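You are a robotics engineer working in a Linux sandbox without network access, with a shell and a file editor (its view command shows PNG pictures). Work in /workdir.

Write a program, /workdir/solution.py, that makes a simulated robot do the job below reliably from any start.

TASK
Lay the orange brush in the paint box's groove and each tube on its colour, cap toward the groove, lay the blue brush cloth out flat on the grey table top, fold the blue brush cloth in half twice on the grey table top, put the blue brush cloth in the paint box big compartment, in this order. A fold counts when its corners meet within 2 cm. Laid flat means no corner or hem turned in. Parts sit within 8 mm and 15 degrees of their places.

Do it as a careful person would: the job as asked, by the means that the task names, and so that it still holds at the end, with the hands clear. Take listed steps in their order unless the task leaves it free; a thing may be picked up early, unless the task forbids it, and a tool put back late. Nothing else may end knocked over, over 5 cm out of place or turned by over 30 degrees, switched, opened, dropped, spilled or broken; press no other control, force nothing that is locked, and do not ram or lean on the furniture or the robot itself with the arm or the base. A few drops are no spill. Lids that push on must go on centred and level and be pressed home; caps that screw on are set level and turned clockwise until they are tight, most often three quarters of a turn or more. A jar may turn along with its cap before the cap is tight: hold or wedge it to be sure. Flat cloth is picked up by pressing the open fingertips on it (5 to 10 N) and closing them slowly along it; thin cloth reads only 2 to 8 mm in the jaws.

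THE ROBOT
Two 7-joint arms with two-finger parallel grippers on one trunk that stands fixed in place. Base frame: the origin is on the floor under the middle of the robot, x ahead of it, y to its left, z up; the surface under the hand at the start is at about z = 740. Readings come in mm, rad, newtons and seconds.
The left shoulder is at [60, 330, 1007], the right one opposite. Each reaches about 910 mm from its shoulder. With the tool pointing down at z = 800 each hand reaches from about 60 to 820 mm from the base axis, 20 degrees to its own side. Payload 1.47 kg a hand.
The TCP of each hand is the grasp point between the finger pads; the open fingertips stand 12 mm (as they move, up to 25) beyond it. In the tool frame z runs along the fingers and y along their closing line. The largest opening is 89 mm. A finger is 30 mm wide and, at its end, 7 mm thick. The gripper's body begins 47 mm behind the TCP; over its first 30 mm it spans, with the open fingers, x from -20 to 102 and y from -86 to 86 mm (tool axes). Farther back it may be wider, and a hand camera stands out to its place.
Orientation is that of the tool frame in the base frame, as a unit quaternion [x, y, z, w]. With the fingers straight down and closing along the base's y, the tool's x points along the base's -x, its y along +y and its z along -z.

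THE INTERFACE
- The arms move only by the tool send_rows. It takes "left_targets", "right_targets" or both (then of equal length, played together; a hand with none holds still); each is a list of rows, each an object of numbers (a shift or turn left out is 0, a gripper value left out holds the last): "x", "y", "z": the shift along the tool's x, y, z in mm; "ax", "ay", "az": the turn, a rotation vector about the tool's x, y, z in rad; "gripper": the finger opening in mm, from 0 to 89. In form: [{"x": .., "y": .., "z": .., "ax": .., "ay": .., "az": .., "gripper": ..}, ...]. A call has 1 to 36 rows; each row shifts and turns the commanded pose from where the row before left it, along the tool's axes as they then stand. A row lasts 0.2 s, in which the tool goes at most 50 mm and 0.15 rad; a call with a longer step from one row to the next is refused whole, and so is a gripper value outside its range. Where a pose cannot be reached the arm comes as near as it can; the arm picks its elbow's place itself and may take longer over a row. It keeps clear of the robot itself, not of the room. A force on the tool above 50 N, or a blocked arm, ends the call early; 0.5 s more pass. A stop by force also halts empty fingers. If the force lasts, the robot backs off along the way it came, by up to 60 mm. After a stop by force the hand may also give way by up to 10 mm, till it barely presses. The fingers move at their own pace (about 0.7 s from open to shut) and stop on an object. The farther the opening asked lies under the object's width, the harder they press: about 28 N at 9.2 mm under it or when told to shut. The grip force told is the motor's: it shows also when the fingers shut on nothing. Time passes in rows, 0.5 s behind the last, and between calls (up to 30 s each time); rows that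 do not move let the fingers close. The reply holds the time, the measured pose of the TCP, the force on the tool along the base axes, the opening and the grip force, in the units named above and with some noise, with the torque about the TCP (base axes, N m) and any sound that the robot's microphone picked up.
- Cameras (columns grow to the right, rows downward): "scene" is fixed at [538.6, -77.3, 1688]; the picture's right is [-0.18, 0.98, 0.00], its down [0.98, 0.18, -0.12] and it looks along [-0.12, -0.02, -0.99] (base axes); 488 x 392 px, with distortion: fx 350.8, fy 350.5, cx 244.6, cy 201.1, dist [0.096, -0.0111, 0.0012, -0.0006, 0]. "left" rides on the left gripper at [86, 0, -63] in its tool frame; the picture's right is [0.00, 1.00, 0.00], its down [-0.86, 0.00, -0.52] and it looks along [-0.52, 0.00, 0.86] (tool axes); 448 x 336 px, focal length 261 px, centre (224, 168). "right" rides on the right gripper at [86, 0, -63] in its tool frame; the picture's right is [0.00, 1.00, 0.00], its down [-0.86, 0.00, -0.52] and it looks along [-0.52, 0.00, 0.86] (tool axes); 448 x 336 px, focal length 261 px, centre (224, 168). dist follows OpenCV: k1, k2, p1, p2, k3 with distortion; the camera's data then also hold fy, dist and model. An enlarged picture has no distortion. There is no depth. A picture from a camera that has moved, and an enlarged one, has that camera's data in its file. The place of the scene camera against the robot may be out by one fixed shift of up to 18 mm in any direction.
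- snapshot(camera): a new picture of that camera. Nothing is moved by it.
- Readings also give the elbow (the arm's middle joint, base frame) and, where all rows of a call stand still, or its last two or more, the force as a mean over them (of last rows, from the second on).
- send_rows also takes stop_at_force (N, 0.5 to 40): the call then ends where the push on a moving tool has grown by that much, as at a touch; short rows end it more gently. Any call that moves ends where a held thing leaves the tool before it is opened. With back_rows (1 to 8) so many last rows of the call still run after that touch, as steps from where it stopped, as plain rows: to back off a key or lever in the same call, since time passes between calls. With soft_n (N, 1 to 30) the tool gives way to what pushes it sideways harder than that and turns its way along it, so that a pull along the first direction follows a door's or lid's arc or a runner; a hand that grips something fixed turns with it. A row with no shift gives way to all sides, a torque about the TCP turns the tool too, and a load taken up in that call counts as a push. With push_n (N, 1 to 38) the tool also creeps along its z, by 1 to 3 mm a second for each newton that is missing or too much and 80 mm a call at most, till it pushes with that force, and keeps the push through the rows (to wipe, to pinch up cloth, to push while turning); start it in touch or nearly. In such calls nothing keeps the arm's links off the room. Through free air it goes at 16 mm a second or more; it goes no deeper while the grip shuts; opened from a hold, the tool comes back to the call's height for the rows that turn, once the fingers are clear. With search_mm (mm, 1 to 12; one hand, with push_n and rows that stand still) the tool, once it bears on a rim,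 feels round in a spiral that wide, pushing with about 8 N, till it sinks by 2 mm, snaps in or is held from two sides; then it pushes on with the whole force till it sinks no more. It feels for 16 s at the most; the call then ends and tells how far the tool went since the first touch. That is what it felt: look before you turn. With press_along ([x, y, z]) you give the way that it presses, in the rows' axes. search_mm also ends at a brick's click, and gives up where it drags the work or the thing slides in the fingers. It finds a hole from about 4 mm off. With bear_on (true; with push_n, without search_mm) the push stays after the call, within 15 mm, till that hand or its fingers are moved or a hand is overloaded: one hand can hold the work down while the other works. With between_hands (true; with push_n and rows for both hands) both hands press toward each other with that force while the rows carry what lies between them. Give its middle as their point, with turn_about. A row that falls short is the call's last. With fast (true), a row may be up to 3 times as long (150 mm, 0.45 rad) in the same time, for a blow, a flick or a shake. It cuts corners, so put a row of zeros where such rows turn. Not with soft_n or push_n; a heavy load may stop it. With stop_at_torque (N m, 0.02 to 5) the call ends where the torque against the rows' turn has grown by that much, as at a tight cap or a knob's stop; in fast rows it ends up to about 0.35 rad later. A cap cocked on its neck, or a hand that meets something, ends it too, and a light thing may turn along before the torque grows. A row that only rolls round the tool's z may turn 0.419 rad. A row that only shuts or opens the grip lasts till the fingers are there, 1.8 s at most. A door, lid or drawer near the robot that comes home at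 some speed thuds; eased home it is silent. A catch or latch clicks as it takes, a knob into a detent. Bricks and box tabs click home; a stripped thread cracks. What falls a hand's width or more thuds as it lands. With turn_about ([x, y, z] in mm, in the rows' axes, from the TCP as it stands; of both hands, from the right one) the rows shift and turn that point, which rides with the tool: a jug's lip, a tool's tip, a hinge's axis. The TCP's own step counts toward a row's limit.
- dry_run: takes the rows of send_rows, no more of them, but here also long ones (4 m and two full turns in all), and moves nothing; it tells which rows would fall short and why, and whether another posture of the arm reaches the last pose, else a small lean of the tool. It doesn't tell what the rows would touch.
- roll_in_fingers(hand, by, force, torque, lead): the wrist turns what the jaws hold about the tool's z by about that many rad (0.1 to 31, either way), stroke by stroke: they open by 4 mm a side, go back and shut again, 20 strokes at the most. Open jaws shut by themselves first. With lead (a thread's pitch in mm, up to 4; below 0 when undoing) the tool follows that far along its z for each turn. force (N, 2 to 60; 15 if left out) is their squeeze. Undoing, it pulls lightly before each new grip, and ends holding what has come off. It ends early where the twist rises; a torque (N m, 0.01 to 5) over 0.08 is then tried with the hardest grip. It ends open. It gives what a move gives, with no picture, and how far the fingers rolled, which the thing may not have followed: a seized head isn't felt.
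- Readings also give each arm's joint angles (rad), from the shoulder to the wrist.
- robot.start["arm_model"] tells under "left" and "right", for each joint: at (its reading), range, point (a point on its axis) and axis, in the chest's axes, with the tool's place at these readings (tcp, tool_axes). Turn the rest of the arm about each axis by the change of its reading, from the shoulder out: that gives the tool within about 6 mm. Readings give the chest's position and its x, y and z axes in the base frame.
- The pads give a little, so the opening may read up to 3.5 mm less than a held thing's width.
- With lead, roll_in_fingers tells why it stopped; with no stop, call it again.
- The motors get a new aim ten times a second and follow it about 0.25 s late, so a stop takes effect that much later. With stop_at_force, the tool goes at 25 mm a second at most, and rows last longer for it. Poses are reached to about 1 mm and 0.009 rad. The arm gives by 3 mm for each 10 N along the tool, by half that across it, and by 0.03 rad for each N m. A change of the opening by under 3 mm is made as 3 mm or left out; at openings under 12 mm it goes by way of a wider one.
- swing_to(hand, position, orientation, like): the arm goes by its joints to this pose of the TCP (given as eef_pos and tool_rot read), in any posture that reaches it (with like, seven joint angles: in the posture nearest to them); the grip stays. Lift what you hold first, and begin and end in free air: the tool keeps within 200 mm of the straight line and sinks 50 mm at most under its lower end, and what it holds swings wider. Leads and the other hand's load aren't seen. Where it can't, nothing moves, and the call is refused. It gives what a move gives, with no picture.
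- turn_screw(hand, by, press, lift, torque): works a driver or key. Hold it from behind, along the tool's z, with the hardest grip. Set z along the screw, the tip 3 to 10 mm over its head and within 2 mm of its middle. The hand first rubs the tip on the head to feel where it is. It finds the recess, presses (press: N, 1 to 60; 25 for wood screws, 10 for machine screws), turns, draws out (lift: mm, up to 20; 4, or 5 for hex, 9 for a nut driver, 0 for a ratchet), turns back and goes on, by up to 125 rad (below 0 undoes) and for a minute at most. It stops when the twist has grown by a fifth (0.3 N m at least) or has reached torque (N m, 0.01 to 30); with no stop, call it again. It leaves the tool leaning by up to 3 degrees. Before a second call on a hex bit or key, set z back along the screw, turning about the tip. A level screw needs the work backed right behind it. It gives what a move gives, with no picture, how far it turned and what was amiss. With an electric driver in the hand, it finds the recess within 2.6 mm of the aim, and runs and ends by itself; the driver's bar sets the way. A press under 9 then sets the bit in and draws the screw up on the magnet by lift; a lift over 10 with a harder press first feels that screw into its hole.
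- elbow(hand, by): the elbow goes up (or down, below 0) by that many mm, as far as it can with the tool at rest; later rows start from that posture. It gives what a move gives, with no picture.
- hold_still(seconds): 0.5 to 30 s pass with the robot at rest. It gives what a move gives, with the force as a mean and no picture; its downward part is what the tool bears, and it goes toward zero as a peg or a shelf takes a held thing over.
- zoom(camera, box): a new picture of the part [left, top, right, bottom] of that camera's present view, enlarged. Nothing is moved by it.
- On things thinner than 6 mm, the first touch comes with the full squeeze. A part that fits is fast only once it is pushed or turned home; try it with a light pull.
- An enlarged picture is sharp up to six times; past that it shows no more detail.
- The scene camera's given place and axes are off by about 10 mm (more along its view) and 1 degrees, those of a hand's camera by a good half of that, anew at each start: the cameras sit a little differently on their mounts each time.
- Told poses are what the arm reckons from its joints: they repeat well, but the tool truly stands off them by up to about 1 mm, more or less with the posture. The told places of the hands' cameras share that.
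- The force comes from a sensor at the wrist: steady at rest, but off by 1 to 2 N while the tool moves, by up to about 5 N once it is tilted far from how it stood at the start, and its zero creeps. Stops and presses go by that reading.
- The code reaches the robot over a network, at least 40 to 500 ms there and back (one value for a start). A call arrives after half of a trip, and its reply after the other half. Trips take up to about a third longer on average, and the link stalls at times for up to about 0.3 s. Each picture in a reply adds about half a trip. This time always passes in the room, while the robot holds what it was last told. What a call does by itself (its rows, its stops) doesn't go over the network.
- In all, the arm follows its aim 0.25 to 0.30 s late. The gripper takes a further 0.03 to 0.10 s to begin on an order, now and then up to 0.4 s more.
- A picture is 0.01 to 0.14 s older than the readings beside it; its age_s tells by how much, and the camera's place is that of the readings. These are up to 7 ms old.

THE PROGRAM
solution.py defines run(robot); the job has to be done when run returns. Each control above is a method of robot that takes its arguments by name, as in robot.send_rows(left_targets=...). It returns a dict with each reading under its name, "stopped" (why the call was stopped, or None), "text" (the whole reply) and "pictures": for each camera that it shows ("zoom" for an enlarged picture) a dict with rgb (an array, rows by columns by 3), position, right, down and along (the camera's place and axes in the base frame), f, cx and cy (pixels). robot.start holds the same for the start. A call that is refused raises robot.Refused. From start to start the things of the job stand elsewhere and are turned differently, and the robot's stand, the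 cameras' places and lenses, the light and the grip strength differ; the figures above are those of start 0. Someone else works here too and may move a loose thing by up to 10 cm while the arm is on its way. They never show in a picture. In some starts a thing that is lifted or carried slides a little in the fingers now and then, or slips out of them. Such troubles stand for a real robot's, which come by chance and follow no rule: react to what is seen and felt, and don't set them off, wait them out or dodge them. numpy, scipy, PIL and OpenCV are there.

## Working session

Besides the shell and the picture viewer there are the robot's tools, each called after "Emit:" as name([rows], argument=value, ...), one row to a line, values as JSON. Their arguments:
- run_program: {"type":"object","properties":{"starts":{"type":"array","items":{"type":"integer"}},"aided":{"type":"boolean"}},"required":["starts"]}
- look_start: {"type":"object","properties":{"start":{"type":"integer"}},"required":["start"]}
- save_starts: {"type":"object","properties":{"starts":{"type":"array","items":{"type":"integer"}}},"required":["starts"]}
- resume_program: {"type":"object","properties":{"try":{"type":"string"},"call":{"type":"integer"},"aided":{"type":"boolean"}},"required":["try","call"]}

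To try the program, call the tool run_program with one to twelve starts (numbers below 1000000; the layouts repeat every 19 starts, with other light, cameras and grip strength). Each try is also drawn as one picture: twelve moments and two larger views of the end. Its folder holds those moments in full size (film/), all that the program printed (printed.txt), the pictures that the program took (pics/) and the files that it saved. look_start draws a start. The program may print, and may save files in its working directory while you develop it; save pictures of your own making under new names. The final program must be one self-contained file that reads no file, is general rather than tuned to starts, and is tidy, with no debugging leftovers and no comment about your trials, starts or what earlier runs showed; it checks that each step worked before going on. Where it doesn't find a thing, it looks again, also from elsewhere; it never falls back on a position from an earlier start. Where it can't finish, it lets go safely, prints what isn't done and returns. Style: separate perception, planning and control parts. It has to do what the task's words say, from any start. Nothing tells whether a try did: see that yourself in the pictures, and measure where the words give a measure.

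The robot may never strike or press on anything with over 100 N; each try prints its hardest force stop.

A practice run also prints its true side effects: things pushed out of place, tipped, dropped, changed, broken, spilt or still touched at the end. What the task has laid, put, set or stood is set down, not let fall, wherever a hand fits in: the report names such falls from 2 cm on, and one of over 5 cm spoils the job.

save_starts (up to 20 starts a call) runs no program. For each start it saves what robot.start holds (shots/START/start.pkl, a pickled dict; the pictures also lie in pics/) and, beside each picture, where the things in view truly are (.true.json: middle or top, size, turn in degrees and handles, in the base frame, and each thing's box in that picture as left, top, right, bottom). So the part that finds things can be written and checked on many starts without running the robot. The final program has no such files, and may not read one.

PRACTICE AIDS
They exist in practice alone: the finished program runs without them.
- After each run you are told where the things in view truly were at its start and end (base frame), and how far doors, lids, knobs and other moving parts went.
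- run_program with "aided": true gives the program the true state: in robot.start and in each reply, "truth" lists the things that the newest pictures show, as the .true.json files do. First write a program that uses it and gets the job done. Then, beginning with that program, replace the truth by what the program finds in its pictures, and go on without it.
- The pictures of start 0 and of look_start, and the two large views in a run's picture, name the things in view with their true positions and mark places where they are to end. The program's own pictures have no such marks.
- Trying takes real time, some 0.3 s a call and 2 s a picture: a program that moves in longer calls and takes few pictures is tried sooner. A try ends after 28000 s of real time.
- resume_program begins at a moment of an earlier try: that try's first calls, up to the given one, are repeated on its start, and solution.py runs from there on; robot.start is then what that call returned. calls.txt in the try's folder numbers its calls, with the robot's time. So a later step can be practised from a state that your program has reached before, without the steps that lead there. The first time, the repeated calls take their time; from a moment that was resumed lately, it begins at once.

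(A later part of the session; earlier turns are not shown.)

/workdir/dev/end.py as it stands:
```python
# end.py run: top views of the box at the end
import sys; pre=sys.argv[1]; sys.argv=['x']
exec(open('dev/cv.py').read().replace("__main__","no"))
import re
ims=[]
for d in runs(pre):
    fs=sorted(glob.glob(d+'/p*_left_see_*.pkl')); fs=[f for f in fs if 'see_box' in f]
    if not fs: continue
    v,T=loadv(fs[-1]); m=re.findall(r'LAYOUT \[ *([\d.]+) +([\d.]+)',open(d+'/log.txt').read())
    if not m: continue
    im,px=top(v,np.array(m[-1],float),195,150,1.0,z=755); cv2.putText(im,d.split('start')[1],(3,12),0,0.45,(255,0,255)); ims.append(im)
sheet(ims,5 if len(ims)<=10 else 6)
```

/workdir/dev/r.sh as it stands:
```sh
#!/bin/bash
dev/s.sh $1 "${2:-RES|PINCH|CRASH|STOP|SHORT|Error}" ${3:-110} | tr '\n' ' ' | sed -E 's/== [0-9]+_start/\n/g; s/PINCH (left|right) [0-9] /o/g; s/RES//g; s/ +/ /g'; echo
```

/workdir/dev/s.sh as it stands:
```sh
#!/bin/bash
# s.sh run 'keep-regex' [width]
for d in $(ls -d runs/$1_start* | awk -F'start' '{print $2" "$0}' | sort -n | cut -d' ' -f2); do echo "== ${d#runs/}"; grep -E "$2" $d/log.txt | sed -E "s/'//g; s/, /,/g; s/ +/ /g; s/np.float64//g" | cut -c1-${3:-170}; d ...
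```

Emit:
run_program(starts=[361,362,363,364,365,366,367,368,369,370,371,372])

```text
start 361: the program ran to its end; ended at 454 s after 194 calls; force stops 0; side effects: none; picture: runs/066_start361/film.png
truly, at the start (base frame, mm): white small tube middle [548.0, 146.0, 754.0], turned -90.0 degrees; yellow small tube middle [444.0, 14.0, 754.0], turned 90.0 degrees; red small tube middle [548.0, 15.0, 754.0], turned 90.0 degrees; green small tube middle [444.0, 146.0, 754.0], turned -90.0 degrees; blue small tube middle [496.0, 14.0, 754.0], turned 90.0 degrees; black small tube middle [496.0, 146.0, 754.0], turned -90.0 degrees; blue brush cloth middle [714.0, 22.0, 747.0], its own corners [[559.0, 201.0, 751.0], [513.0, -79.0, 741.0], [867.0, -151.0, 741.0], [907.0, 149.0, 741.0]], 100% lying open; grey table top top [573.0, -370.0, 740.0], turned 90.0 degrees; paint box big compartment top [512.0, 80.0, 746.0], turned -90.0 degrees; paint box middle [438.0, 80.0, 753.0], turned -90.0 degrees; canvas key middle [441.0, 319.0, 759.0], turned -180.0 degrees; canvas key middle [389.0, 319.0, 759.0], turned -180.0 degrees; canvas key middle [493.0, 319.0, 759.0], turned -180.0 degrees; canvas key middle [337.0, 319.0, 759.0], turned -180.0 degrees; key rest middle [415.0, 355.0, 748.0], turned -90.0 degrees; canvas key middle [441.0, 399.0, 759.0], turned -180.0 degrees
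truly, at the end (base frame, mm): white small tube middle [324.0, 184.0, 754.0], turned -5.0 degrees; yellow small tube middle [322.0, 143.0, 754.0], turned 0.0 degrees; red small tube middle [323.0, 103.0, 754.0], turned 1.0 degrees; green small tube middle [324.0, 59.0, 754.0], turned 0.0 degrees; blue small tube middle [323.0, 14.0, 754.0], turned 1.0 degrees; black small tube middle [325.0, -25.0, 754.0], turned 5.0 degrees; orange brush middle [398.0, 77.0, 752.0], turned -89.0 degrees; blue brush cloth middle [512.0, 73.0, 755.0], its own corners [[577.0, -7.0, 752.0], [564.0, -14.0, 747.0], [574.0, -17.0, 749.0], [560.0, -20.0, 750.0]], 25% lying open; grey table top top [573.0, -370.0, 740.0], turned 90.0 degrees; paint box big compartment top [512.0, 80.0, 746.0], turned -90.0 degrees; long stretcher bar middle [275.0, 660.0, 757.0], turned 90.0 degrees; canvas key middle [337.0, 399.0, 759.0], turned -180.0 degrees; canvas key middle [389.0, 399.0, 759.0], turned -180.0 degrees; canvas key middle [441.0, 399.0, 759.0], turned -180.0 degrees; canvas key middle [493.0, 399.0, 759.0], turned -180.0 degrees; folded t-shirt middle [385.0, -793.0, 771.0], turned -89.0 degrees

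start 362: the program ran to its end; ended at 517 s after 196 calls; force stops 0; side effects: none; picture: runs/066_start362/film.png
truly, at the start (base frame, mm): white small tube middle [548.0, 246.0, 754.0], turned -90.0 degrees; yellow small tube middle [444.0, 114.0, 754.0], turned 90.0 degrees; red small tube middle [548.0, 114.0, 754.0], turned 90.0 degrees; green small tube middle [444.0, 246.0, 754.0], turned -90.0 degrees; blue small tube middle [496.0, 114.0, 754.0], turned 90.0 degrees; black small tube middle [496.0, 246.0, 754.0], turned -90.0 degrees; orange brush middle [589.0, 180.0, 752.0], turned -90.0 degrees; blue brush cloth middle [754.0, 210.0, 745.0], its own corners [[567.0, 351.0, 741.0], [580.0, 63.0, 752.0], [932.0, 63.0, 741.0], [928.0, 365.0, 741.0]], 100% lying open; grey table top top [572.0, -270.0, 740.0], turned 90.0 degrees; paint box big compartment top [512.0, 180.0, 746.0], turned -90.0 degrees; canvas key middle [441.0, 419.0, 759.0], turned -180.0 degrees; canvas key middle [493.0, 419.0, 759.0], turned -180.0 degrees; canvas key middle [389.0, 419.0, 759.0], turned -180.0 degrees; key rest middle [415.0, 455.0, 748.0], turned -90.0 degrees; canvas key middle [441.0, 499.0, 759.0], turned 180.0 degrees; canvas key middle [337.0, 419.0, 759.0], turned -180.0 degrees
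truly, at the end (base frame, mm): white small tube middle [326.0, 286.0, 754.0], turned -5.0 degrees; yellow small tube middle [325.0, 246.0, 754.0], turned 0.0 degrees; red small tube middle [327.0, 203.0, 754.0], turned 0.0 degrees; green small tube middle [326.0, 160.0, 754.0], turned 0.0 degrees; blue small tube middle [324.0, 115.0, 754.0], turned 0.0 degrees; black small tube middle [323.0, 75.0, 754.0], turned 3.0 degrees; orange brush middle [398.0, 180.0, 752.0], turned -90.0 degrees; blue brush cloth middle [514.0, 181.0, 751.0], its own corners [[590.0, 110.0, 753.0], [600.0, 103.0, 747.0], [599.0, 102.0, 749.0], [588.0, 107.0, 750.0]], 28% lying open; grey table top top [572.0, -270.0, 740.0], turned 90.0 degrees; paint box big compartment top [512.0, 180.0, 746.0], turned -90.0 degrees; canvas key middle [337.0, 499.0, 759.0], turned 180.0 degrees; canvas key middle [389.0, 499.0, 759.0], turned 180.0 degrees; canvas key middle [441.0, 499.0, 759.0], turned 180.0 degrees; folded t-shirt middle [385.0, -693.0, 771.0], turned -89.0 degrees; canvas key middle [337.0, 419.0, 759.0], turned -180.0 degrees; canvas key middle [389.0, 419.0, 759.0], turned -180.0 degrees

start 363: the program ran to its end; ended at 513 s after 193 calls; force stops 0; side effects: none; picture: runs/066_start363/film.png
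truly, at the start (base frame, mm): white small tube middle [548.0, 246.0, 754.0], turned -90.0 degrees; yellow small tube middle [444.0, 114.0, 754.0], turned 90.0 degrees; red small tube middle [548.0, 115.0, 754.0], turned 90.0 degrees; green small tube middle [444.0, 246.0, 754.0], turned -90.0 degrees; blue small tube middle [496.0, 114.0, 754.0], turned 90.0 degrees; black small tube middle [496.0, 246.0, 754.0], turned -90.0 degrees; orange brush middle [589.0, 181.0, 752.0], turned -90.0 degrees; blue brush cloth middle [725.0, 130.0, 746.0], its own corners [[531.0, 264.0, 764.0], [553.0, -23.0, 741.0], [915.0, -2.0, 741.0], [882.0, 299.0, 741.0]], 100% lying open; grey table top top [573.0, -270.0, 740.0], turned 90.0 degrees; paint box big compartment top [512.0, 180.0, 746.0], turned -90.0 degrees; canvas key middle [493.0, 419.0, 759.0], turned -180.0 degrees; canvas key middle [441.0, 419.0, 759.0], turned -180.0 degrees; canvas key middle [493.0, 499.0, 759.0], turned -180.0 degrees; canvas key middle [441.0, 499.0, 759.0], turned -180.0 degrees; key rest middle [415.0, 455.0, 748.0], turned -90.0 degrees; paint box middle [438.0, 180.0, 753.0], turned -90.0 degrees
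truly, at the end (base frame, mm): white small tube middle [326.0, 286.0, 754.0], turned -4.0 degrees; yellow small tube middle [325.0, 243.0, 754.0], turned -1.0 degrees; red small tube middle [324.0, 204.0, 754.0], turned 1.0 degrees; green small tube middle [325.0, 159.0, 754.0], turned 1.0 degrees; blue small tube middle [324.0, 115.0, 754.0], turned 0.0 degrees; black small tube middle [325.0, 74.0, 754.0], turned 4.0 degrees; orange brush middle [398.0, 178.0, 752.0], turned -90.0 degrees; blue brush cloth middle [518.0, 177.0, 751.0], its own corners [[597.0, 105.0, 752.0], [600.0, 97.0, 747.0], [598.0, 98.0, 749.0], [596.0, 101.0, 750.0]], 27% lying open; grey table top top [573.0, -270.0, 740.0], turned 90.0 degrees; paint box big compartment top [512.0, 181.0, 746.0], turned -90.0 degrees; canvas key middle [337.0, 499.0, 759.0], turned -180.0 degrees; canvas key middle [389.0, 499.0, 759.0], turned -180.0 degrees; canvas key middle [441.0, 499.0, 759.0], turned -180.0 degrees; folded t-shirt middle [385.0, -693.0, 771.0], turned -89.0 degrees; canvas key middle [389.0, 419.0, 759.0], turned -180.0 degrees; key rest middle [415.0, 455.0, 748.0], turned -90.0 degrees

start 364: the program ran to its end; ended at 479 s after 185 calls; force stops 0; side effects: none; picture: runs/066_start364/film.png
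truly, at the start (base frame, mm): white small tube middle [548.0, 296.0, 754.0], turned -90.0 degrees; yellow small tube middle [444.0, 164.0, 754.0], turned 90.0 degrees; red small tube middle [548.0, 164.0, 754.0], turned 90.0 degrees; green small tube middle [444.0, 296.0, 754.0], turned -90.0 degrees; blue small tube middle [496.0, 164.0, 754.0], turned 90.0 degrees; black small tube middle [496.0, 296.0, 754.0], turned -90.0 degrees; orange brush middle [589.0, 230.0, 752.0], turned -90.0 degrees; blue brush cloth middle [763.0, 214.0, 745.0], its own corners [[576.0, 348.0, 747.0], [597.0, 60.0, 741.0], [928.0, 82.0, 741.0], [923.0, 381.0, 741.0]], 99% lying open; grey table top top [573.0, -220.0, 740.0], turned 90.0 degrees; paint box big compartment top [512.0, 230.0, 746.0], turned -90.0 degrees; paint box middle [438.0, 230.0, 753.0], turned -90.0 degrees; canvas key middle [389.0, 469.0, 759.0], turned -180.0 degrees; canvas key middle [337.0, 469.0, 759.0], turned -180.0 degrees; canvas key middle [441.0, 469.0, 759.0], turned -180.0 degrees; canvas key middle [493.0, 469.0, 759.0], turned -180.0 degrees; key rest middle [415.0, 505.0, 748.0], turned -90.0 degrees
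truly, at the end (base frame, mm): white small tube middle [325.0, 335.0, 754.0], turned -4.0 degrees; yellow small tube middle [324.0, 294.0, 754.0], turned 0.0 degrees; red small tube middle [323.0, 250.0, 754.0], turned -1.0 degrees; green small tube middle [325.0, 208.0, 754.0], turned 0.0 degrees; blue small tube middle [324.0, 164.0, 754.0], turned 0.0 degrees; black small tube middle [325.0, 125.0, 754.0], turned 4.0 degrees; orange brush middle [397.0, 229.0, 752.0], turned -90.0 degrees; blue brush cloth middle [515.0, 232.0, 752.0], its own corners [[604.0, 165.0, 752.0], [590.0, 153.0, 747.0], [595.0, 157.0, 748.0], [598.0, 158.0, 750.0]], 27% lying open; grey table top top [573.0, -220.0, 740.0], turned 90.0 degrees; paint box big compartment top [512.0, 230.0, 746.0], turned -90.0 degrees; canvas key middle [337.0, 549.0, 759.0], turned 180.0 degrees; canvas key middle [389.0, 549.0, 759.0], turned 180.0 degrees; folded t-shirt middle [385.0, -643.0, 771.0], turned -89.0 degrees; canvas key middle [337.0, 469.0, 759.0], turned -180.0 degrees; canvas key middle [389.0, 469.0, 759.0], turned -180.0 degrees; canvas key middle [441.0, 549.0, 759.0], turned 180.0 degrees

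start 365: the program ran to its end; ended at 438 s after 187 calls; force stops 0; side effects: none; picture: runs/066_start365/film.png
truly, at the start (base frame, mm): white small tube middle [548.0, 246.0, 754.0], turned -90.0 degrees; yellow small tube middle [444.0, 114.0, 754.0], turned 90.0 degrees; red small tube middle [548.0, 114.0, 754.0], turned 90.0 degrees; green small tube middle [444.0, 246.0, 754.0], turned -90.0 degrees; blue small tube middle [496.0, 114.0, 754.0], turned 90.0 degrees; black small tube middle [496.0, 246.0, 754.0], turned -90.0 degrees; blue brush cloth middle [736.0, 174.0, 746.0], its own corners [[572.0, 346.0, 761.0], [543.0, 53.0, 766.0], [896.0, 6.0, 741.0], [926.0, 307.0, 741.0]], 100% lying open; grey table top top [572.0, -270.0, 740.0], turned 90.0 degrees; paint box big compartment top [512.0, 180.0, 746.0], turned -90.0 degrees; paint box middle [438.0, 180.0, 753.0], turned -90.0 degrees; canvas key middle [389.0, 419.0, 759.0], turned -180.0 degrees; canvas key middle [441.0, 419.0, 759.0], turned -180.0 degrees; canvas key middle [337.0, 419.0, 759.0], turned -180.0 degrees; canvas key middle [493.0, 419.0, 759.0], turned -180.0 degrees; key rest middle [415.0, 455.0, 748.0], turned -90.0 degrees; canvas key middle [389.0, 499.0, 759.0], turned 180.0 degrees
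truly, at the end (base frame, mm): white small tube middle [326.0, 286.0, 754.0], turned -4.0 degrees; yellow small tube middle [324.0, 246.0, 754.0], turned 0.0 degrees; red small tube middle [324.0, 204.0, 754.0], turned 1.0 degrees; green small tube middle [324.0, 160.0, 754.0], turned -2.0 degrees; blue small tube middle [322.0, 115.0, 754.0], turned 0.0 degrees; black small tube middle [323.0, 76.0, 754.0], turned 3.0 degrees; orange brush middle [397.0, 180.0, 752.0], turned -90.0 degrees; blue brush cloth middle [512.0, 176.0, 752.0], its own corners [[594.0, 103.0, 752.0], [591.0, 100.0, 747.0], [589.0, 98.0, 748.0], [589.0, 95.0, 750.0]], 26% lying open; grey table top top [572.0, -270.0, 740.0], turned 90.0 degrees; paint box big compartment top [512.0, 180.0, 746.0], turned -90.0 degrees; canvas key middle [337.0, 499.0, 759.0], turned 180.0 degrees; canvas key middle [389.0, 499.0, 759.0], turned 180.0 degrees; folded t-shirt middle [385.0, -693.0, 771.0], turned -89.0 degrees; canvas key middle [441.0, 499.0, 759.0], turned 180.0 degrees; canvas key middle [337.0, 419.0, 759.0], turned -180.0 degrees; canvas key middle [389.0, 419.0, 759.0], turned -180.0 degrees

start 366: the program ran to its end; ended at 448 s after 191 calls; force stops 0; side effects: none; picture: runs/066_start366/film.png
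truly, at the start (base frame, mm): white small tube middle [548.0, 246.0, 754.0], turned -90.0 degrees; yellow small tube middle [444.0, 114.0, 754.0], turned 90.0 degrees; red small tube middle [548.0, 114.0, 754.0], turned 90.0 degrees; green small tube middle [444.0, 246.0, 754.0], turned -90.0 degrees; blue small tube middle [496.0, 114.0, 754.0], turned 90.0 degrees; black small tube middle [496.0, 246.0, 754.0], turned -90.0 degrees; orange brush middle [589.0, 180.0, 752.0], turned -90.0 degrees; blue brush cloth middle [746.0, 185.0, 745.0], its own corners [[542.0, 306.0, 762.0], [589.0, 16.0, 757.0], [943.0, 65.0, 741.0], [894.0, 364.0, 741.0]], 100% lying open; grey table top top [572.0, -270.0, 740.0], turned 90.0 degrees; paint box big compartment top [512.0, 180.0, 746.0], turned -90.0 degrees; canvas key middle [441.0, 419.0, 759.0], turned -180.0 degrees; canvas key middle [389.0, 419.0, 759.0], turned -180.0 degrees; canvas key middle [493.0, 419.0, 759.0], turned -180.0 degrees; paint box middle [438.0, 180.0, 753.0], turned -90.0 degrees; canvas key middle [337.0, 419.0, 759.0], turned -180.0 degrees; key rest middle [415.0, 455.0, 748.0], turned -90.0 degrees
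truly, at the end (base frame, mm): white small tube middle [325.0, 285.0, 754.0], turned -4.0 degrees; yellow small tube middle [323.0, 245.0, 754.0], turned 0.0 degrees; red small tube middle [323.0, 200.0, 754.0], turned 0.0 degrees; green small tube middle [325.0, 160.0, 754.0], turned 1.0 degrees; blue small tube middle [323.0, 114.0, 754.0], turned -1.0 degrees; black small tube middle [324.0, 72.0, 754.0], turned -1.0 degrees; orange brush middle [400.0, 178.0, 752.0], turned -90.0 degrees; blue brush cloth middle [516.0, 190.0, 752.0], its own corners [[605.0, 124.0, 752.0], [600.0, 119.0, 747.0], [602.0, 119.0, 749.0], [601.0, 123.0, 751.0]], 26% lying open; grey table top top [572.0, -270.0, 740.0], turned 90.0 degrees; paint box big compartment top [512.0, 180.0, 746.0], turned -90.0 degrees; canvas key middle [337.0, 499.0, 759.0], turned 180.0 degrees; canvas key middle [389.0, 499.0, 759.0], turned 180.0 degrees; folded t-shirt middle [385.0, -693.0, 771.0], turned -89.0 degrees; canvas key middle [441.0, 499.0, 759.0], turned 180.0 degrees; canvas key middle [337.0, 419.0, 759.0], turned -180.0 degrees; canvas key middle [389.0, 419.0, 759.0], turned -180.0 degrees

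start 367: the program ran to its end; ended at 472 s after 197 calls; force stops 0; side effects: none; picture: runs/066_start367/film.png
truly, at the start (base frame, mm): white small tube middle [548.0, 246.0, 754.0], turned -90.0 degrees; yellow small tube middle [444.0, 114.0, 754.0], turned 90.0 degrees; red small tube middle [548.0, 115.0, 754.0], turned 90.0 degrees; green small tube middle [444.0, 246.0, 754.0], turned -90.0 degrees; blue small tube middle [496.0, 114.0, 754.0], turned 90.0 degrees; black small tube middle [496.0, 246.0, 754.0], turned -90.0 degrees; blue brush cloth middle [738.0, 120.0, 745.0], its own corners [[575.0, 291.0, 748.0], [542.0, 3.0, 741.0], [900.0, -44.0, 741.0], [925.0, 257.0, 741.0]], 100% lying open; grey table top top [573.0, -270.0, 740.0], turned 90.0 degrees; paint box big compartment top [512.0, 180.0, 746.0], turned -90.0 degrees; canvas key middle [441.0, 419.0, 759.0], turned -180.0 degrees; canvas key middle [493.0, 419.0, 759.0], turned -180.0 degrees; canvas key middle [389.0, 419.0, 759.0], turned -180.0 degrees; canvas key middle [337.0, 419.0, 759.0], turned -180.0 degrees; key rest middle [415.0, 455.0, 748.0], turned -90.0 degrees; canvas key middle [441.0, 499.0, 759.0], turned -180.0 degrees; canvas key middle [493.0, 499.0, 759.0], turned -180.0 degrees
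truly, at the end (base frame, mm): white small tube middle [325.0, 285.0, 754.0], turned -5.0 degrees; yellow small tube middle [325.0, 246.0, 754.0], turned 2.0 degrees; red small tube middle [325.0, 202.0, 754.0], turned 1.0 degrees; green small tube middle [324.0, 157.0, 754.0], turned -1.0 degrees; blue small tube middle [324.0, 113.0, 754.0], turned -1.0 degrees; black small tube middle [325.0, 75.0, 754.0], turned 4.0 degrees; orange brush middle [399.0, 178.0, 752.0], turned -90.0 degrees; blue brush cloth middle [521.0, 188.0, 752.0], its own corners [[609.0, 130.0, 756.0], [608.0, 123.0, 747.0], [609.0, 126.0, 748.0], [609.0, 124.0, 755.0]], 26% lying open; grey table top top [573.0, -270.0, 740.0], turned 90.0 degrees; paint box big compartment top [512.0, 180.0, 746.0], turned -90.0 degrees; canvas key middle [337.0, 499.0, 759.0], turned -180.0 degrees; canvas key middle [389.0, 499.0, 759.0], turned -180.0 degrees; canvas key middle [441.0, 499.0, 759.0], turned -180.0 degrees; folded t-shirt middle [385.0, -693.0, 771.0], turned -89.0 degrees; canvas key middle [337.0, 419.0, 759.0], turned -180.0 degrees; canvas key middle [389.0, 419.0, 759.0], turned -180.0 degrees

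start 368: the program ran to its end; ended at 417 s after 191 calls; force stops 0; side effects: none; picture: runs/066_start368/film.png
truly, at the start (base frame, mm): white small tube middle [548.0, 246.0, 754.0], turned -90.0 degrees; yellow small tube middle [444.0, 114.0, 754.0], turned 90.0 degrees; red small tube middle [548.0, 114.0, 754.0], turned 90.0 degrees; green small tube middle [444.0, 246.0, 754.0], turned -90.0 degrees; blue small tube middle [496.0, 114.0, 754.0], turned 90.0 degrees; black small tube middle [496.0, 246.0, 754.0], turned -90.0 degrees; orange brush middle [589.0, 180.0, 752.0], turned -90.0 degrees; blue brush cloth middle [762.0, 202.0, 745.0], its own corners [[553.0, 308.0, 766.0], [617.0, 20.0, 754.0], [949.0, 104.0, 762.0], [902.0, 383.0, 741.0]], 98% lying open; grey table top top [572.0, -270.0, 740.0], turned 90.0 degrees; paint box big compartment top [512.0, 180.0, 746.0], turned -90.0 degrees; canvas key middle [389.0, 419.0, 759.0], turned -180.0 degrees; canvas key middle [337.0, 419.0, 759.0], turned -180.0 degrees; paint box middle [438.0, 180.0, 753.0], turned -90.0 degrees; canvas key middle [441.0, 419.0, 759.0], turned -180.0 degrees; canvas key middle [493.0, 419.0, 759.0], turned -180.0 degrees; key rest middle [415.0, 455.0, 748.0], turned -90.0 degrees
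truly, at the end (base frame, mm): white small tube middle [327.0, 284.0, 754.0], turned -3.0 degrees; yellow small tube middle [324.0, 242.0, 754.0], turned 0.0 degrees; red small tube middle [324.0, 199.0, 754.0], turned 0.0 degrees; green small tube middle [326.0, 157.0, 754.0], turned 0.0 degrees; blue small tube middle [325.0, 112.0, 754.0], turned -1.0 degrees; black small tube middle [327.0, 75.0, 754.0], turned 5.0 degrees; orange brush middle [398.0, 176.0, 752.0], turned -89.0 degrees; blue brush cloth middle [489.0, -159.0, 743.0], its own corners [[575.0, -2.0, 741.0], [565.0, -306.0, 741.0], [574.0, -309.0, 743.0], [572.0, -8.0, 743.0]], 52% lying open; grey table top top [572.0, -270.0, 740.0], turned 90.0 degrees; paint box big compartment top [512.0, 180.0, 746.0], turned -90.0 degrees; canvas key middle [337.0, 499.0, 759.0], turned 180.0 degrees; canvas key middle [389.0, 499.0, 759.0], turned 180.0 degrees; canvas key middle [441.0, 499.0, 759.0], turned 180.0 degrees; folded t-shirt middle [385.0, -693.0, 771.0], turned -89.0 degrees; canvas key middle [337.0, 419.0, 759.0], turned -180.0 degrees; canvas key middle [389.0, 419.0, 759.0], turned -180.0 degrees

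start 369: the program ran to its end; ended at 441 s after 189 calls; force stops 0; side effects: none; picture: runs/066_start369/film.png
truly, at the start (base frame, mm): white small tube middle [548.0, 296.0, 754.0], turned -90.0 degrees; yellow small tube middle [444.0, 164.0, 754.0], turned 90.0 degrees; red small tube middle [548.0, 165.0, 754.0], turned 90.0 degrees; green small tube middle [444.0, 296.0, 754.0], turned -90.0 degrees; blue small tube middle [496.0, 164.0, 754.0], turned 90.0 degrees; black small tube middle [496.0, 296.0, 754.0], turned -90.0 degrees; orange brush middle [589.0, 231.0, 752.0], turned -90.0 degrees; blue brush cloth middle [721.0, 164.0, 746.0], its own corners [[532.0, 304.0, 771.0], [544.0, 17.0, 741.0], [907.0, 26.0, 741.0], [884.0, 328.0, 741.0]], 100% lying open; grey table top top [573.0, -220.0, 740.0], turned 90.0 degrees; paint box big compartment top [512.0, 230.0, 746.0], turned -90.0 degrees; canvas key middle [441.0, 469.0, 759.0], turned -180.0 degrees; canvas key middle [493.0, 469.0, 759.0], turned -180.0 degrees; canvas key middle [389.0, 469.0, 759.0], turned -180.0 degrees; key rest middle [415.0, 505.0, 748.0], turned -90.0 degrees; canvas key middle [337.0, 469.0, 759.0], turned -180.0 degrees; canvas key middle [441.0, 549.0, 759.0], turned -180.0 degrees
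truly, at the end (base frame, mm): white small tube middle [326.0, 337.0, 754.0], turned -5.0 degrees; yellow small tube middle [325.0, 296.0, 754.0], turned 1.0 degrees; red small tube middle [325.0, 252.0, 754.0], turned 0.0 degrees; green small tube middle [324.0, 210.0, 754.0], turned 0.0 degrees; blue small tube middle [324.0, 166.0, 754.0], turned 0.0 degrees; black small tube middle [324.0, 126.0, 754.0], turned 3.0 degrees; orange brush middle [398.0, 228.0, 752.0], turned -90.0 degrees; blue brush cloth middle [511.0, 227.0, 751.0], its own corners [[579.0, 146.0, 757.0], [585.0, 144.0, 747.0], [582.0, 143.0, 748.0], [579.0, 137.0, 750.0]], 27% lying open; grey table top top [573.0, -220.0, 740.0], turned 90.0 degrees; paint box big compartment top [512.0, 231.0, 746.0], turned -90.0 degrees; canvas key middle [337.0, 549.0, 759.0], turned -180.0 degrees; canvas key middle [389.0, 549.0, 759.0], turned -180.0 degrees; folded t-shirt middle [385.0, -643.0, 771.0], turned -89.0 degrees; canvas key middle [337.0, 469.0, 759.0], turned -180.0 degrees; canvas key middle [389.0, 469.0, 759.0], turned -180.0 degrees; canvas key middle [441.0, 549.0, 759.0], turned -180.0 degrees

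start 370: the program ran to its end; ended at 463 s after 200 calls; force stops 0; side effects: none; picture: runs/066_start370/film.png
truly, at the start (base frame, mm): white small tube middle [548.0, 246.0, 754.0], turned -90.0 degrees; yellow small tube middle [444.0, 114.0, 754.0], turned 90.0 degrees; red small tube middle [548.0, 115.0, 754.0], turned 90.0 degrees; green small tube middle [444.0, 246.0, 754.0], turned -90.0 degrees; blue small tube middle [496.0, 114.0, 754.0], turned 90.0 degrees; black small tube middle [496.0, 246.0, 754.0], turned -90.0 degrees; blue brush cloth middle [726.0, 151.0, 746.0], its own corners [[528.0, 278.0, 756.0], [560.0, -6.0, 741.0], [920.0, 25.0, 741.0], [879.0, 325.0, 741.0]], 100% lying open; grey table top top [573.0, -270.0, 740.0], turned 90.0 degrees; paint box big compartment top [512.0, 180.0, 746.0], turned -90.0 degrees; paint box middle [438.0, 180.0, 753.0], turned -90.0 degrees; canvas key middle [389.0, 419.0, 759.0], turned -180.0 degrees; canvas key middle [337.0, 419.0, 759.0], turned -180.0 degrees; canvas key middle [441.0, 419.0, 759.0], turned -180.0 degrees; canvas key middle [493.0, 419.0, 759.0], turned -180.0 degrees; key rest middle [415.0, 455.0, 748.0], turned -90.0 degrees; canvas key middle [389.0, 499.0, 759.0], turned -180.0 degrees
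truly, at the end (base frame, mm): white small tube middle [326.0, 287.0, 754.0], turned -4.0 degrees; yellow small tube middle [324.0, 245.0, 754.0], turned -1.0 degrees; red small tube middle [326.0, 201.0, 754.0], turned 0.0 degrees; green small tube middle [325.0, 162.0, 754.0], turned 1.0 degrees; blue small tube middle [323.0, 117.0, 754.0], turned 3.0 degrees; black small tube middle [325.0, 78.0, 754.0], turned 6.0 degrees; orange brush middle [397.0, 177.0, 752.0], turned -90.0 degrees; blue brush cloth middle [513.0, 177.0, 752.0], its own corners [[592.0, 102.0, 752.0], [593.0, 100.0, 747.0], [590.0, 100.0, 749.0], [589.0, 95.0, 750.0]], 26% lying open; grey table top top [573.0, -270.0, 740.0], turned 90.0 degrees; paint box big compartment top [512.0, 181.0, 746.0], turned -90.0 degrees; canvas key middle [337.0, 499.0, 759.0], turned -180.0 degrees; canvas key middle [389.0, 499.0, 759.0], turned -180.0 degrees; canvas key middle [441.0, 499.0, 759.0], turned -180.0 degrees; folded t-shirt middle [385.0, -693.0, 771.0], turned -89.0 degrees; canvas key middle [337.0, 419.0, 759.0], turned -180.0 degrees; canvas key middle [389.0, 419.0, 759.0], turned -180.0 degrees

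start 371: the program ran to its end; ended at 532 s after 220 calls; force stops 0; side effects: none; picture: runs/066_start371/film.png
truly, at the start (base frame, mm): white small tube middle [548.0, 246.0, 754.0], turned -90.0 degrees; yellow small tube middle [444.0, 114.0, 754.0], turned 90.0 degrees; red small tube middle [548.0, 114.0, 754.0], turned 90.0 degrees; green small tube middle [444.0, 246.0, 754.0], turned -90.0 degrees; blue small tube middle [496.0, 114.0, 754.0], turned 90.0 degrees; black small tube middle [496.0, 246.0, 754.0], turned -90.0 degrees; orange brush middle [589.0, 180.0, 752.0], turned -90.0 degrees; blue brush cloth middle [764.0, 137.0, 744.0], its own corners [[617.0, 311.0, 760.0], [573.0, 24.0, 748.0], [930.0, -21.0, 741.0], [923.0, 273.0, 741.0]], 94% lying open; grey table top top [573.0, -270.0, 740.0], turned 90.0 degrees; paint box big compartment top [512.0, 180.0, 746.0], turned -90.0 degrees; paint box middle [438.0, 180.0, 753.0], turned -90.0 degrees; canvas key middle [389.0, 419.0, 759.0], turned -180.0 degrees; canvas key middle [337.0, 419.0, 759.0], turned -180.0 degrees; canvas key middle [441.0, 419.0, 759.0], turned -180.0 degrees; canvas key middle [493.0, 419.0, 759.0], turned -180.0 degrees; key rest middle [415.0, 455.0, 748.0], turned -90.0 degrees
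truly, at the end (base frame, mm): white small tube middle [325.0, 285.0, 754.0], turned -6.0 degrees; yellow small tube middle [324.0, 245.0, 754.0], turned 1.0 degrees; red small tube middle [323.0, 202.0, 754.0], turned 0.0 degrees; green small tube middle [325.0, 158.0, 754.0], turned 0.0 degrees; blue small tube middle [326.0, 115.0, 754.0], turned 0.0 degrees; black small tube middle [325.0, 75.0, 754.0], turned 4.0 degrees; orange brush middle [398.0, 177.0, 752.0], turned -90.0 degrees; blue brush cloth middle [519.0, 190.0, 752.0], its own corners [[613.0, 143.0, 773.0], [605.0, 121.0, 747.0], [604.0, 121.0, 749.0], [609.0, 136.0, 760.0]], 27% lying open; grey table top top [573.0, -270.0, 740.0], turned 90.0 degrees; paint box big compartment top [512.0, 180.0, 746.0], turned -90.0 degrees; canvas key middle [337.0, 499.0, 759.0], turned 180.0 degrees; canvas key middle [389.0, 499.0, 759.0], turned 180.0 degrees; canvas key middle [441.0, 499.0, 759.0], turned 180.0 degrees; folded t-shirt middle [385.0, -693.0, 771.0], turned -89.0 degrees; canvas key middle [337.0, 419.0, 759.0], turned -180.0 degrees; canvas key middle [389.0, 419.0, 759.0], turned -180.0 degrees

start 372: the program ran to its end; ended at 460 s after 187 calls; force stops 0; side effects: none; picture: runs/066_start372/film.png
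truly, at the start (base frame, mm): white small tube middle [548.0, 246.0, 754.0], turned -90.0 degrees; yellow small tube middle [444.0, 114.0, 754.0], turned 90.0 degrees; red small tube middle [548.0, 115.0, 754.0], turned 90.0 degrees; green small tube middle [444.0, 246.0, 754.0], turned -90.0 degrees; blue small tube middle [496.0, 114.0, 754.0], turned 90.0 degrees; black small tube middle [496.0, 246.0, 754.0], turned -90.0 degrees; orange brush middle [589.0, 181.0, 752.0], turned -90.0 degrees; blue brush cloth middle [758.0, 189.0, 745.0], its own corners [[555.0, 305.0, 762.0], [613.0, 12.0, 763.0], [921.0, 68.0, 741.0], [907.0, 366.0, 741.0]], 96% lying open; grey table top top [573.0, -270.0, 740.0], turned 90.0 degrees; paint box big compartment top [512.0, 180.0, 746.0], turned -90.0 degrees; paint box middle [438.0, 180.0, 753.0], turned -90.0 degrees; canvas key middle [441.0, 419.0, 759.0], turned -180.0 degrees; canvas key middle [493.0, 419.0, 759.0], turned -180.0 degrees; canvas key middle [389.0, 419.0, 759.0], turned -180.0 degrees; canvas key middle [337.0, 419.0, 759.0], turned -180.0 degrees; key rest middle [415.0, 455.0, 748.0], turned -90.0 degrees
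truly, at the end (base frame, mm): white small tube middle [325.0, 288.0, 754.0], turned -4.0 degrees; yellow small tube middle [325.0, 246.0, 754.0], turned -1.0 degrees; red small tube middle [323.0, 202.0, 754.0], turned 0.0 degrees; green small tube middle [324.0, 160.0, 754.0], turned 0.0 degrees; blue small tube middle [323.0, 119.0, 754.0], turned 4.0 degrees; black small tube middle [324.0, 77.0, 754.0], turned 6.0 degrees; orange brush middle [396.0, 178.0, 752.0], turned -90.0 degrees; blue brush cloth middle [516.0, 182.0, 752.0], its own corners [[593.0, 108.0, 753.0], [597.0, 100.0, 747.0], [595.0, 101.0, 749.0], [586.0, 102.0, 750.0]], 26% lying open; grey table top top [573.0, -270.0, 740.0], turned 90.0 degrees; paint box big compartment top [512.0, 180.0, 746.0], turned -90.0 degrees; canvas key middle [337.0, 499.0, 759.0], turned -180.0 degrees; canvas key middle [389.0, 499.0, 759.0], turned -180.0 degrees; canvas key middle [441.0, 499.0, 759.0], turned -180.0 degrees; folded t-shirt middle [385.0, -693.0, 771.0], turned -89.0 degrees; canvas key middle [337.0, 419.0, 759.0], turned -180.0 degrees; canvas key middle [389.0, 419.0, 759.0], turned -180.0 degrees
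```

```bash
cd /workdir && dev/r.sh 066 'NOTE|CRASH|Stopped|Done|STOP|PINCH' | cut -c1-260; python dev/end.py 066
```

```text
361 o2.4 True o2.4 True o12.0 False o4.3 True o6.5 True Done. 
362 o2.8 True o2.8 True STOP stopped in row 11 (right hand): the arm was blocked; the commanded pose is now the measured one o6.4 True o4.5 True Done. 
363 STOP stopped in row 6 (left hand): the force on the tool changed by as much as was asked; the commanded pose o2.4 True o2.7 True o6.5 True o4.8 True Done. 
364 o2.4 True o2.4 True o6.4 True o4.4 True Done. 
365 o3.2 True o2.4 True o6.5 True o4.3 True Done. 
366 STOP stopped in row 7 (left hand): the held thing left the tool; the commanded pose is now the measured one STOP stopped in row 3 (left hand): the held thing left the tool; the commanded pose is now the measured one o2.3 True o2.9 True o6.5 True o4.0 True 
367 STOP stopped in row 6 (left hand): the force on the tool changed by as much as was asked; the commanded pose o2.4 True o2.4 True o12.7 False o4.3 True o4.3 True Done. 
368 NOTE not still there right o2.2 True o2.2 True Stopped: the fold has not come out true. Not done: folding the cloth in half; folding it in half again; puttin 
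369 STOP stopped in row 6 (left hand): the force on the tool changed by as much as was asked; the commanded pose o2.5 True o2.5 True o3.2 True o3.6 True Done. 
370 STOP stopped in row 3 (left hand): the held thing left the tool; the commanded pose is now the measured one o2.5 True o2.5 True o5.9 True o4.3 True Done. 
371 NOTE not still there right o2.2 True o2.2 True o11.5 False o10.7 False o10.7 False o8.1 True o4.1 True Done. 
372 o2.5 True o2.5 True o6.1 True o4.3 True Done. 
```

View /workdir/v/a.png

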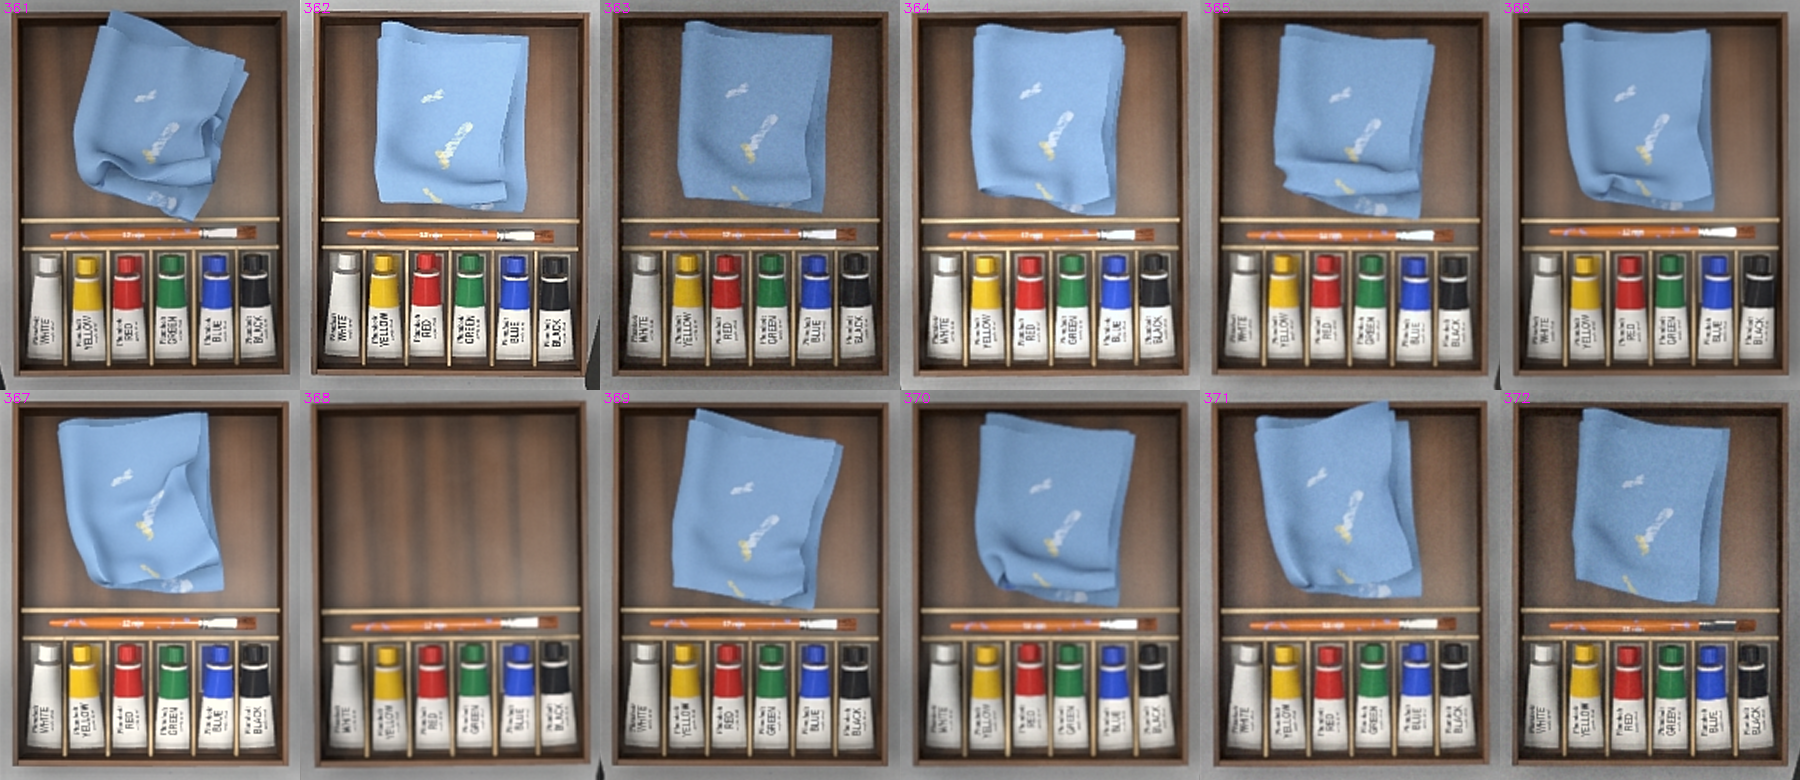

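```bash
cd /workdir && for s in 368 371 361 367; do echo == $s; grep -E "CLOTH|NOTE|PINCH|Stopped" runs/066_start$s/log.txt | tail -n +3 | cut -c1-200; done; cat dev/f1.py dev/cl.py
```

```text
== 368
CLOTH [[661, 218], [655, -82], [937, -76], [934, 209]] len [300.  281.8 285.9 272.3] gaps [6.  4.4 2.2 2.3] area 0.709 True
CLOTH [[281, -5], [292, -235], [641, -301], [644, -3]] len [229.8 354.9 298.  363.3] gaps [3.7 1.1 2.6 1.6] area 0.73 True
CLOTH [[357, -6], [365, -306], [725, -301], [720, 3]] len [299.9 360.6 304.1 363.1] gaps [4.3 6.1 3.5 3. ] area 0.952 False
CLOTH [[358, -6], [372, -252], [723, -299], [721, 2]] len [247.  353.8 301.8 363.6] gaps [4.3 2.4 1.8 4. ] area 0.911 True
NOTE not still there right
CLOTH [[358, -6], [365, -307], [727, -303], [722, 2]] len [300.4 362.9 304.8 364. ] gaps [5.3 4.2 4.1 2. ] area 0.96 True
CLOTH [[281, 0], [281, -300], [642, -306], [646, -3]] len [299.8 360.4 303.2 365.1] gaps [4.9 2.4 3.1 2.8] area 0.957 True
PINCH left 0 2.2 True
PINCH right 0 2.2 True
CLOTH [[394, -13], [410, -309], [580, -159], [569, 1]] len [297.  226.7 160.5 176.1] gaps [2.5 0.  0.  1.2] area 0.329 True
Stopped: the fold has not come out true. Not done: folding the cloth in half; folding it in half again; putting the cloth in the big compartment; making sure that the brush and the tubes are still in 
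== 371
CLOTH [[615, 310], [576, 25], [933, -18], [922, 278]] len [287.5 359.9 296.1 309. ] gaps [0.4 1.3 2.2 1.8] area 0.889 True
CLOTH [[640, 238], [674, -63], [941, -21], [914, 285]] len [302.1 270.7 307.8 278.2] gaps [ 3.8  3.3  2.8 10.9] area 0.729 True
CLOTH [[640, 238], [674, -63], [942, -23], [914, 285]] len [303.1 270.4 308.7 278.4] gaps [4.5 3.2 4.1 9.2] area 0.729 True
CLOTH [[281, -1], [282, -303], [642, -304], [642, -2]] len [302.7 359.9 301.3 360.9] gaps [3.9 2.4 1.8 3.8] area 0.957 True
PINCH left 0 2.2 True
PINCH right 0 2.2 True
CLOTH [[394, -8], [394, -311], [579, -305], [569, 3]] len [303.4 185.3 307.3 175. ] gaps [1.6 4.6 3.3 1.1] area 0.489 True
PINCH right 0 11.5 False
CLOTH [[398, -7], [393, -308], [579, -303], [565, 9]] len [301.5 185.4 312.4 167.6] gaps [9.7 7.5 3.9 8.4] area 0.467 True
PINCH right 0 10.7 False
CLOTH [[398, -3], [394, -304], [578, -300], [562, 10]] len [301.8 183.5 310.3 164.8] gaps [8.9 5.4 2.7 6.3] area 0.468 True
PINCH right 0 10.7 False
CLOTH [[396, -3], [393, -303], [578, -297], [561, 11]] len [300.7 184.9 308.9 165.4] gaps [9.1 6.3 3.6 5.4] area 0.468 True
PINCH right 0 8.1 True
CLOTH [[407, -152], [392, -302], [587, -295], [587, -140]] len [150.5 195.1 154.8 180.8] gaps [6.1 5.8 8.  6.4] area 0.251 True
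PINCH left 0 4.1 True
CLOTH [[431, 248], [426, 105], [627, 120], [606, 282]] len [142.7 201.5 162.6 178.5] gaps [ 9.   3.9 20.2  5.6] area 0.252 True
== 361
CLOTH [[646, 126], [664, -178], [934, -167], [931, 124]] len [304.3 270.2 291.6 284.6] gaps [5.  3.3 2.  1.3] area 0.726 True
CLOTH [[259, -99], [258, -398], [622, -408], [624, -103]] len [298.8 363.5 305.3 365.5] gaps [4.9 2.5 2.4 4.3] area 0.97 True
PINCH left 0 2.4 True
PINCH right 0 2.4 True
CLOTH [[394, -111], [396, -410], [575, -408], [568, -99]] len [298.6 179.  309.1 175. ] gaps [2.1 2.9 2.5 1.5] area 0.486 True
PINCH right 0 12.0 False
CLOTH [[400, -128], [396, -408], [574, -405], [563, -98]] len [280.1 178.2 307.  165.3] gaps [5.2 4.7 2.2 2.3] area 0.466 True
PINCH right 0 4.3 True
CLOTH [[406, -271], [392, -412], [575, -412], [594, -260]] len [141.1 183.5 153.7 188.4] gaps [ 1.9 12.3  7.7  9. ] area 0.237 True
PINCH right 0 6.5 True
CLOTH [[450, 166], [405, 30], [571, -24], [628, 125]] len [142.7 174.2 159.7 183.2] gaps [13.5  5.5  7.7 11.2] area 0.239 True
== 367
CLOTH [[650, 221], [673, -82], [945, -54], [902, 244]] len [303.7 273.6 301.  253.3] gaps [5.3 1.7 4.1 2.3] area 0.727 True
CLOTH [[278, 1], [282, -304], [644, -300], [641, 2]] len [304.4 361.6 302.2 362.9] gaps [3.5 3.5 3.2 2.6] area 0.962 True
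PINCH left 0 2.4 True
PINCH right 0 2.4 True
CLOTH [[393, -10], [400, -309], [575, -305], [569, 4]] len [298.8 175.6 309.  176.3] gaps [1.6 3.  3.3 1.4] area 0.482 True
PINCH right 0 12.7 False
CLOTH [[396, -9], [398, -305], [576, -301], [566, 6]] len [296.4 178.1 307.2 170.8] gaps [7.9 4.4 2.5 6.1] area 0.465 True
PINCH right 0 4.3 True
CLOTH [[398, -160], [400, -306], [575, -300], [584, -144]] len [145.6 175.6 156.1 186.9] gaps [9.9 4.1 1.4 7.9] area 0.244 True
PINCH left 0 4.3 True
CLOTH [[434, 244], [432, 102], [616, 121], [606, 276]] len [141.6 185.  155.4 175.5] gaps [8.2 4.7 3.6 5.1] area 0.24 True
# f1.py runs...: the view after the first fold
import sys; A=sys.argv[1:]; sys.argv=['x']
exec(open('dev/cv.py').read().replace("__main__","no"))
ims=[]
for r in A:
  for d in runs(r):
    for f in sorted(glob.glob(d+'/p*right_see_cloth*.pkl')):
        v,T=loadv(f); c=find_cloth(v,v.position[:2],400)
        if c is None or not 0.4<c.area/np.prod(CLOTH_SIDES)<0.62: continue
        im,px=top(v,c.centre,108,168,1.1); im=np.clip((im.astype(float)-60)*1.5,0,255).astype(np.uint8)
        t=[x for x in T or [] if x['name']=='blue brush cloth']; s=''
        if t:
            C=np.array(t[0]['own_corners']); C=C[np.argsort(C[:,1])]; s=f'{distance(C[2],C[3]):.0f} {distance(C[0],C[1]):.0f}'
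        cv2.putText(im,d[5:].replace('start','')+' '+s,(3,12),0,0.45,(255,0,255)); ims.append(im); break
sheet(ims,6)
# cl.py run starts...: every view of the folded cloth
import sys; A=sys.argv[1:]; sys.argv=['x']
exec(open('dev/cv.py').read().replace("__main__","no"))
ims=[]
for d in runs(A[0]):
    if len(A)>1 and d.split('start')[1] not in A[1:]: continue
    for f in sorted(glob.glob(d+'/p*see_cloth*.pkl')):
        v,T=loadv(f); c=find_cloth(v,v.position[:2],400)
        if c is None or c.area>0.4*np.prod(CLOTH_SIDES): continue
        im,px=top(v,c.centre,118,105,0.8); cv2.putText(im,d.split('start')[1]+' '+f.split('/p')[-1][:3],(3,12),0,0.45,(255,0,255)); ims.append(im)
sheet(ims,6)
```

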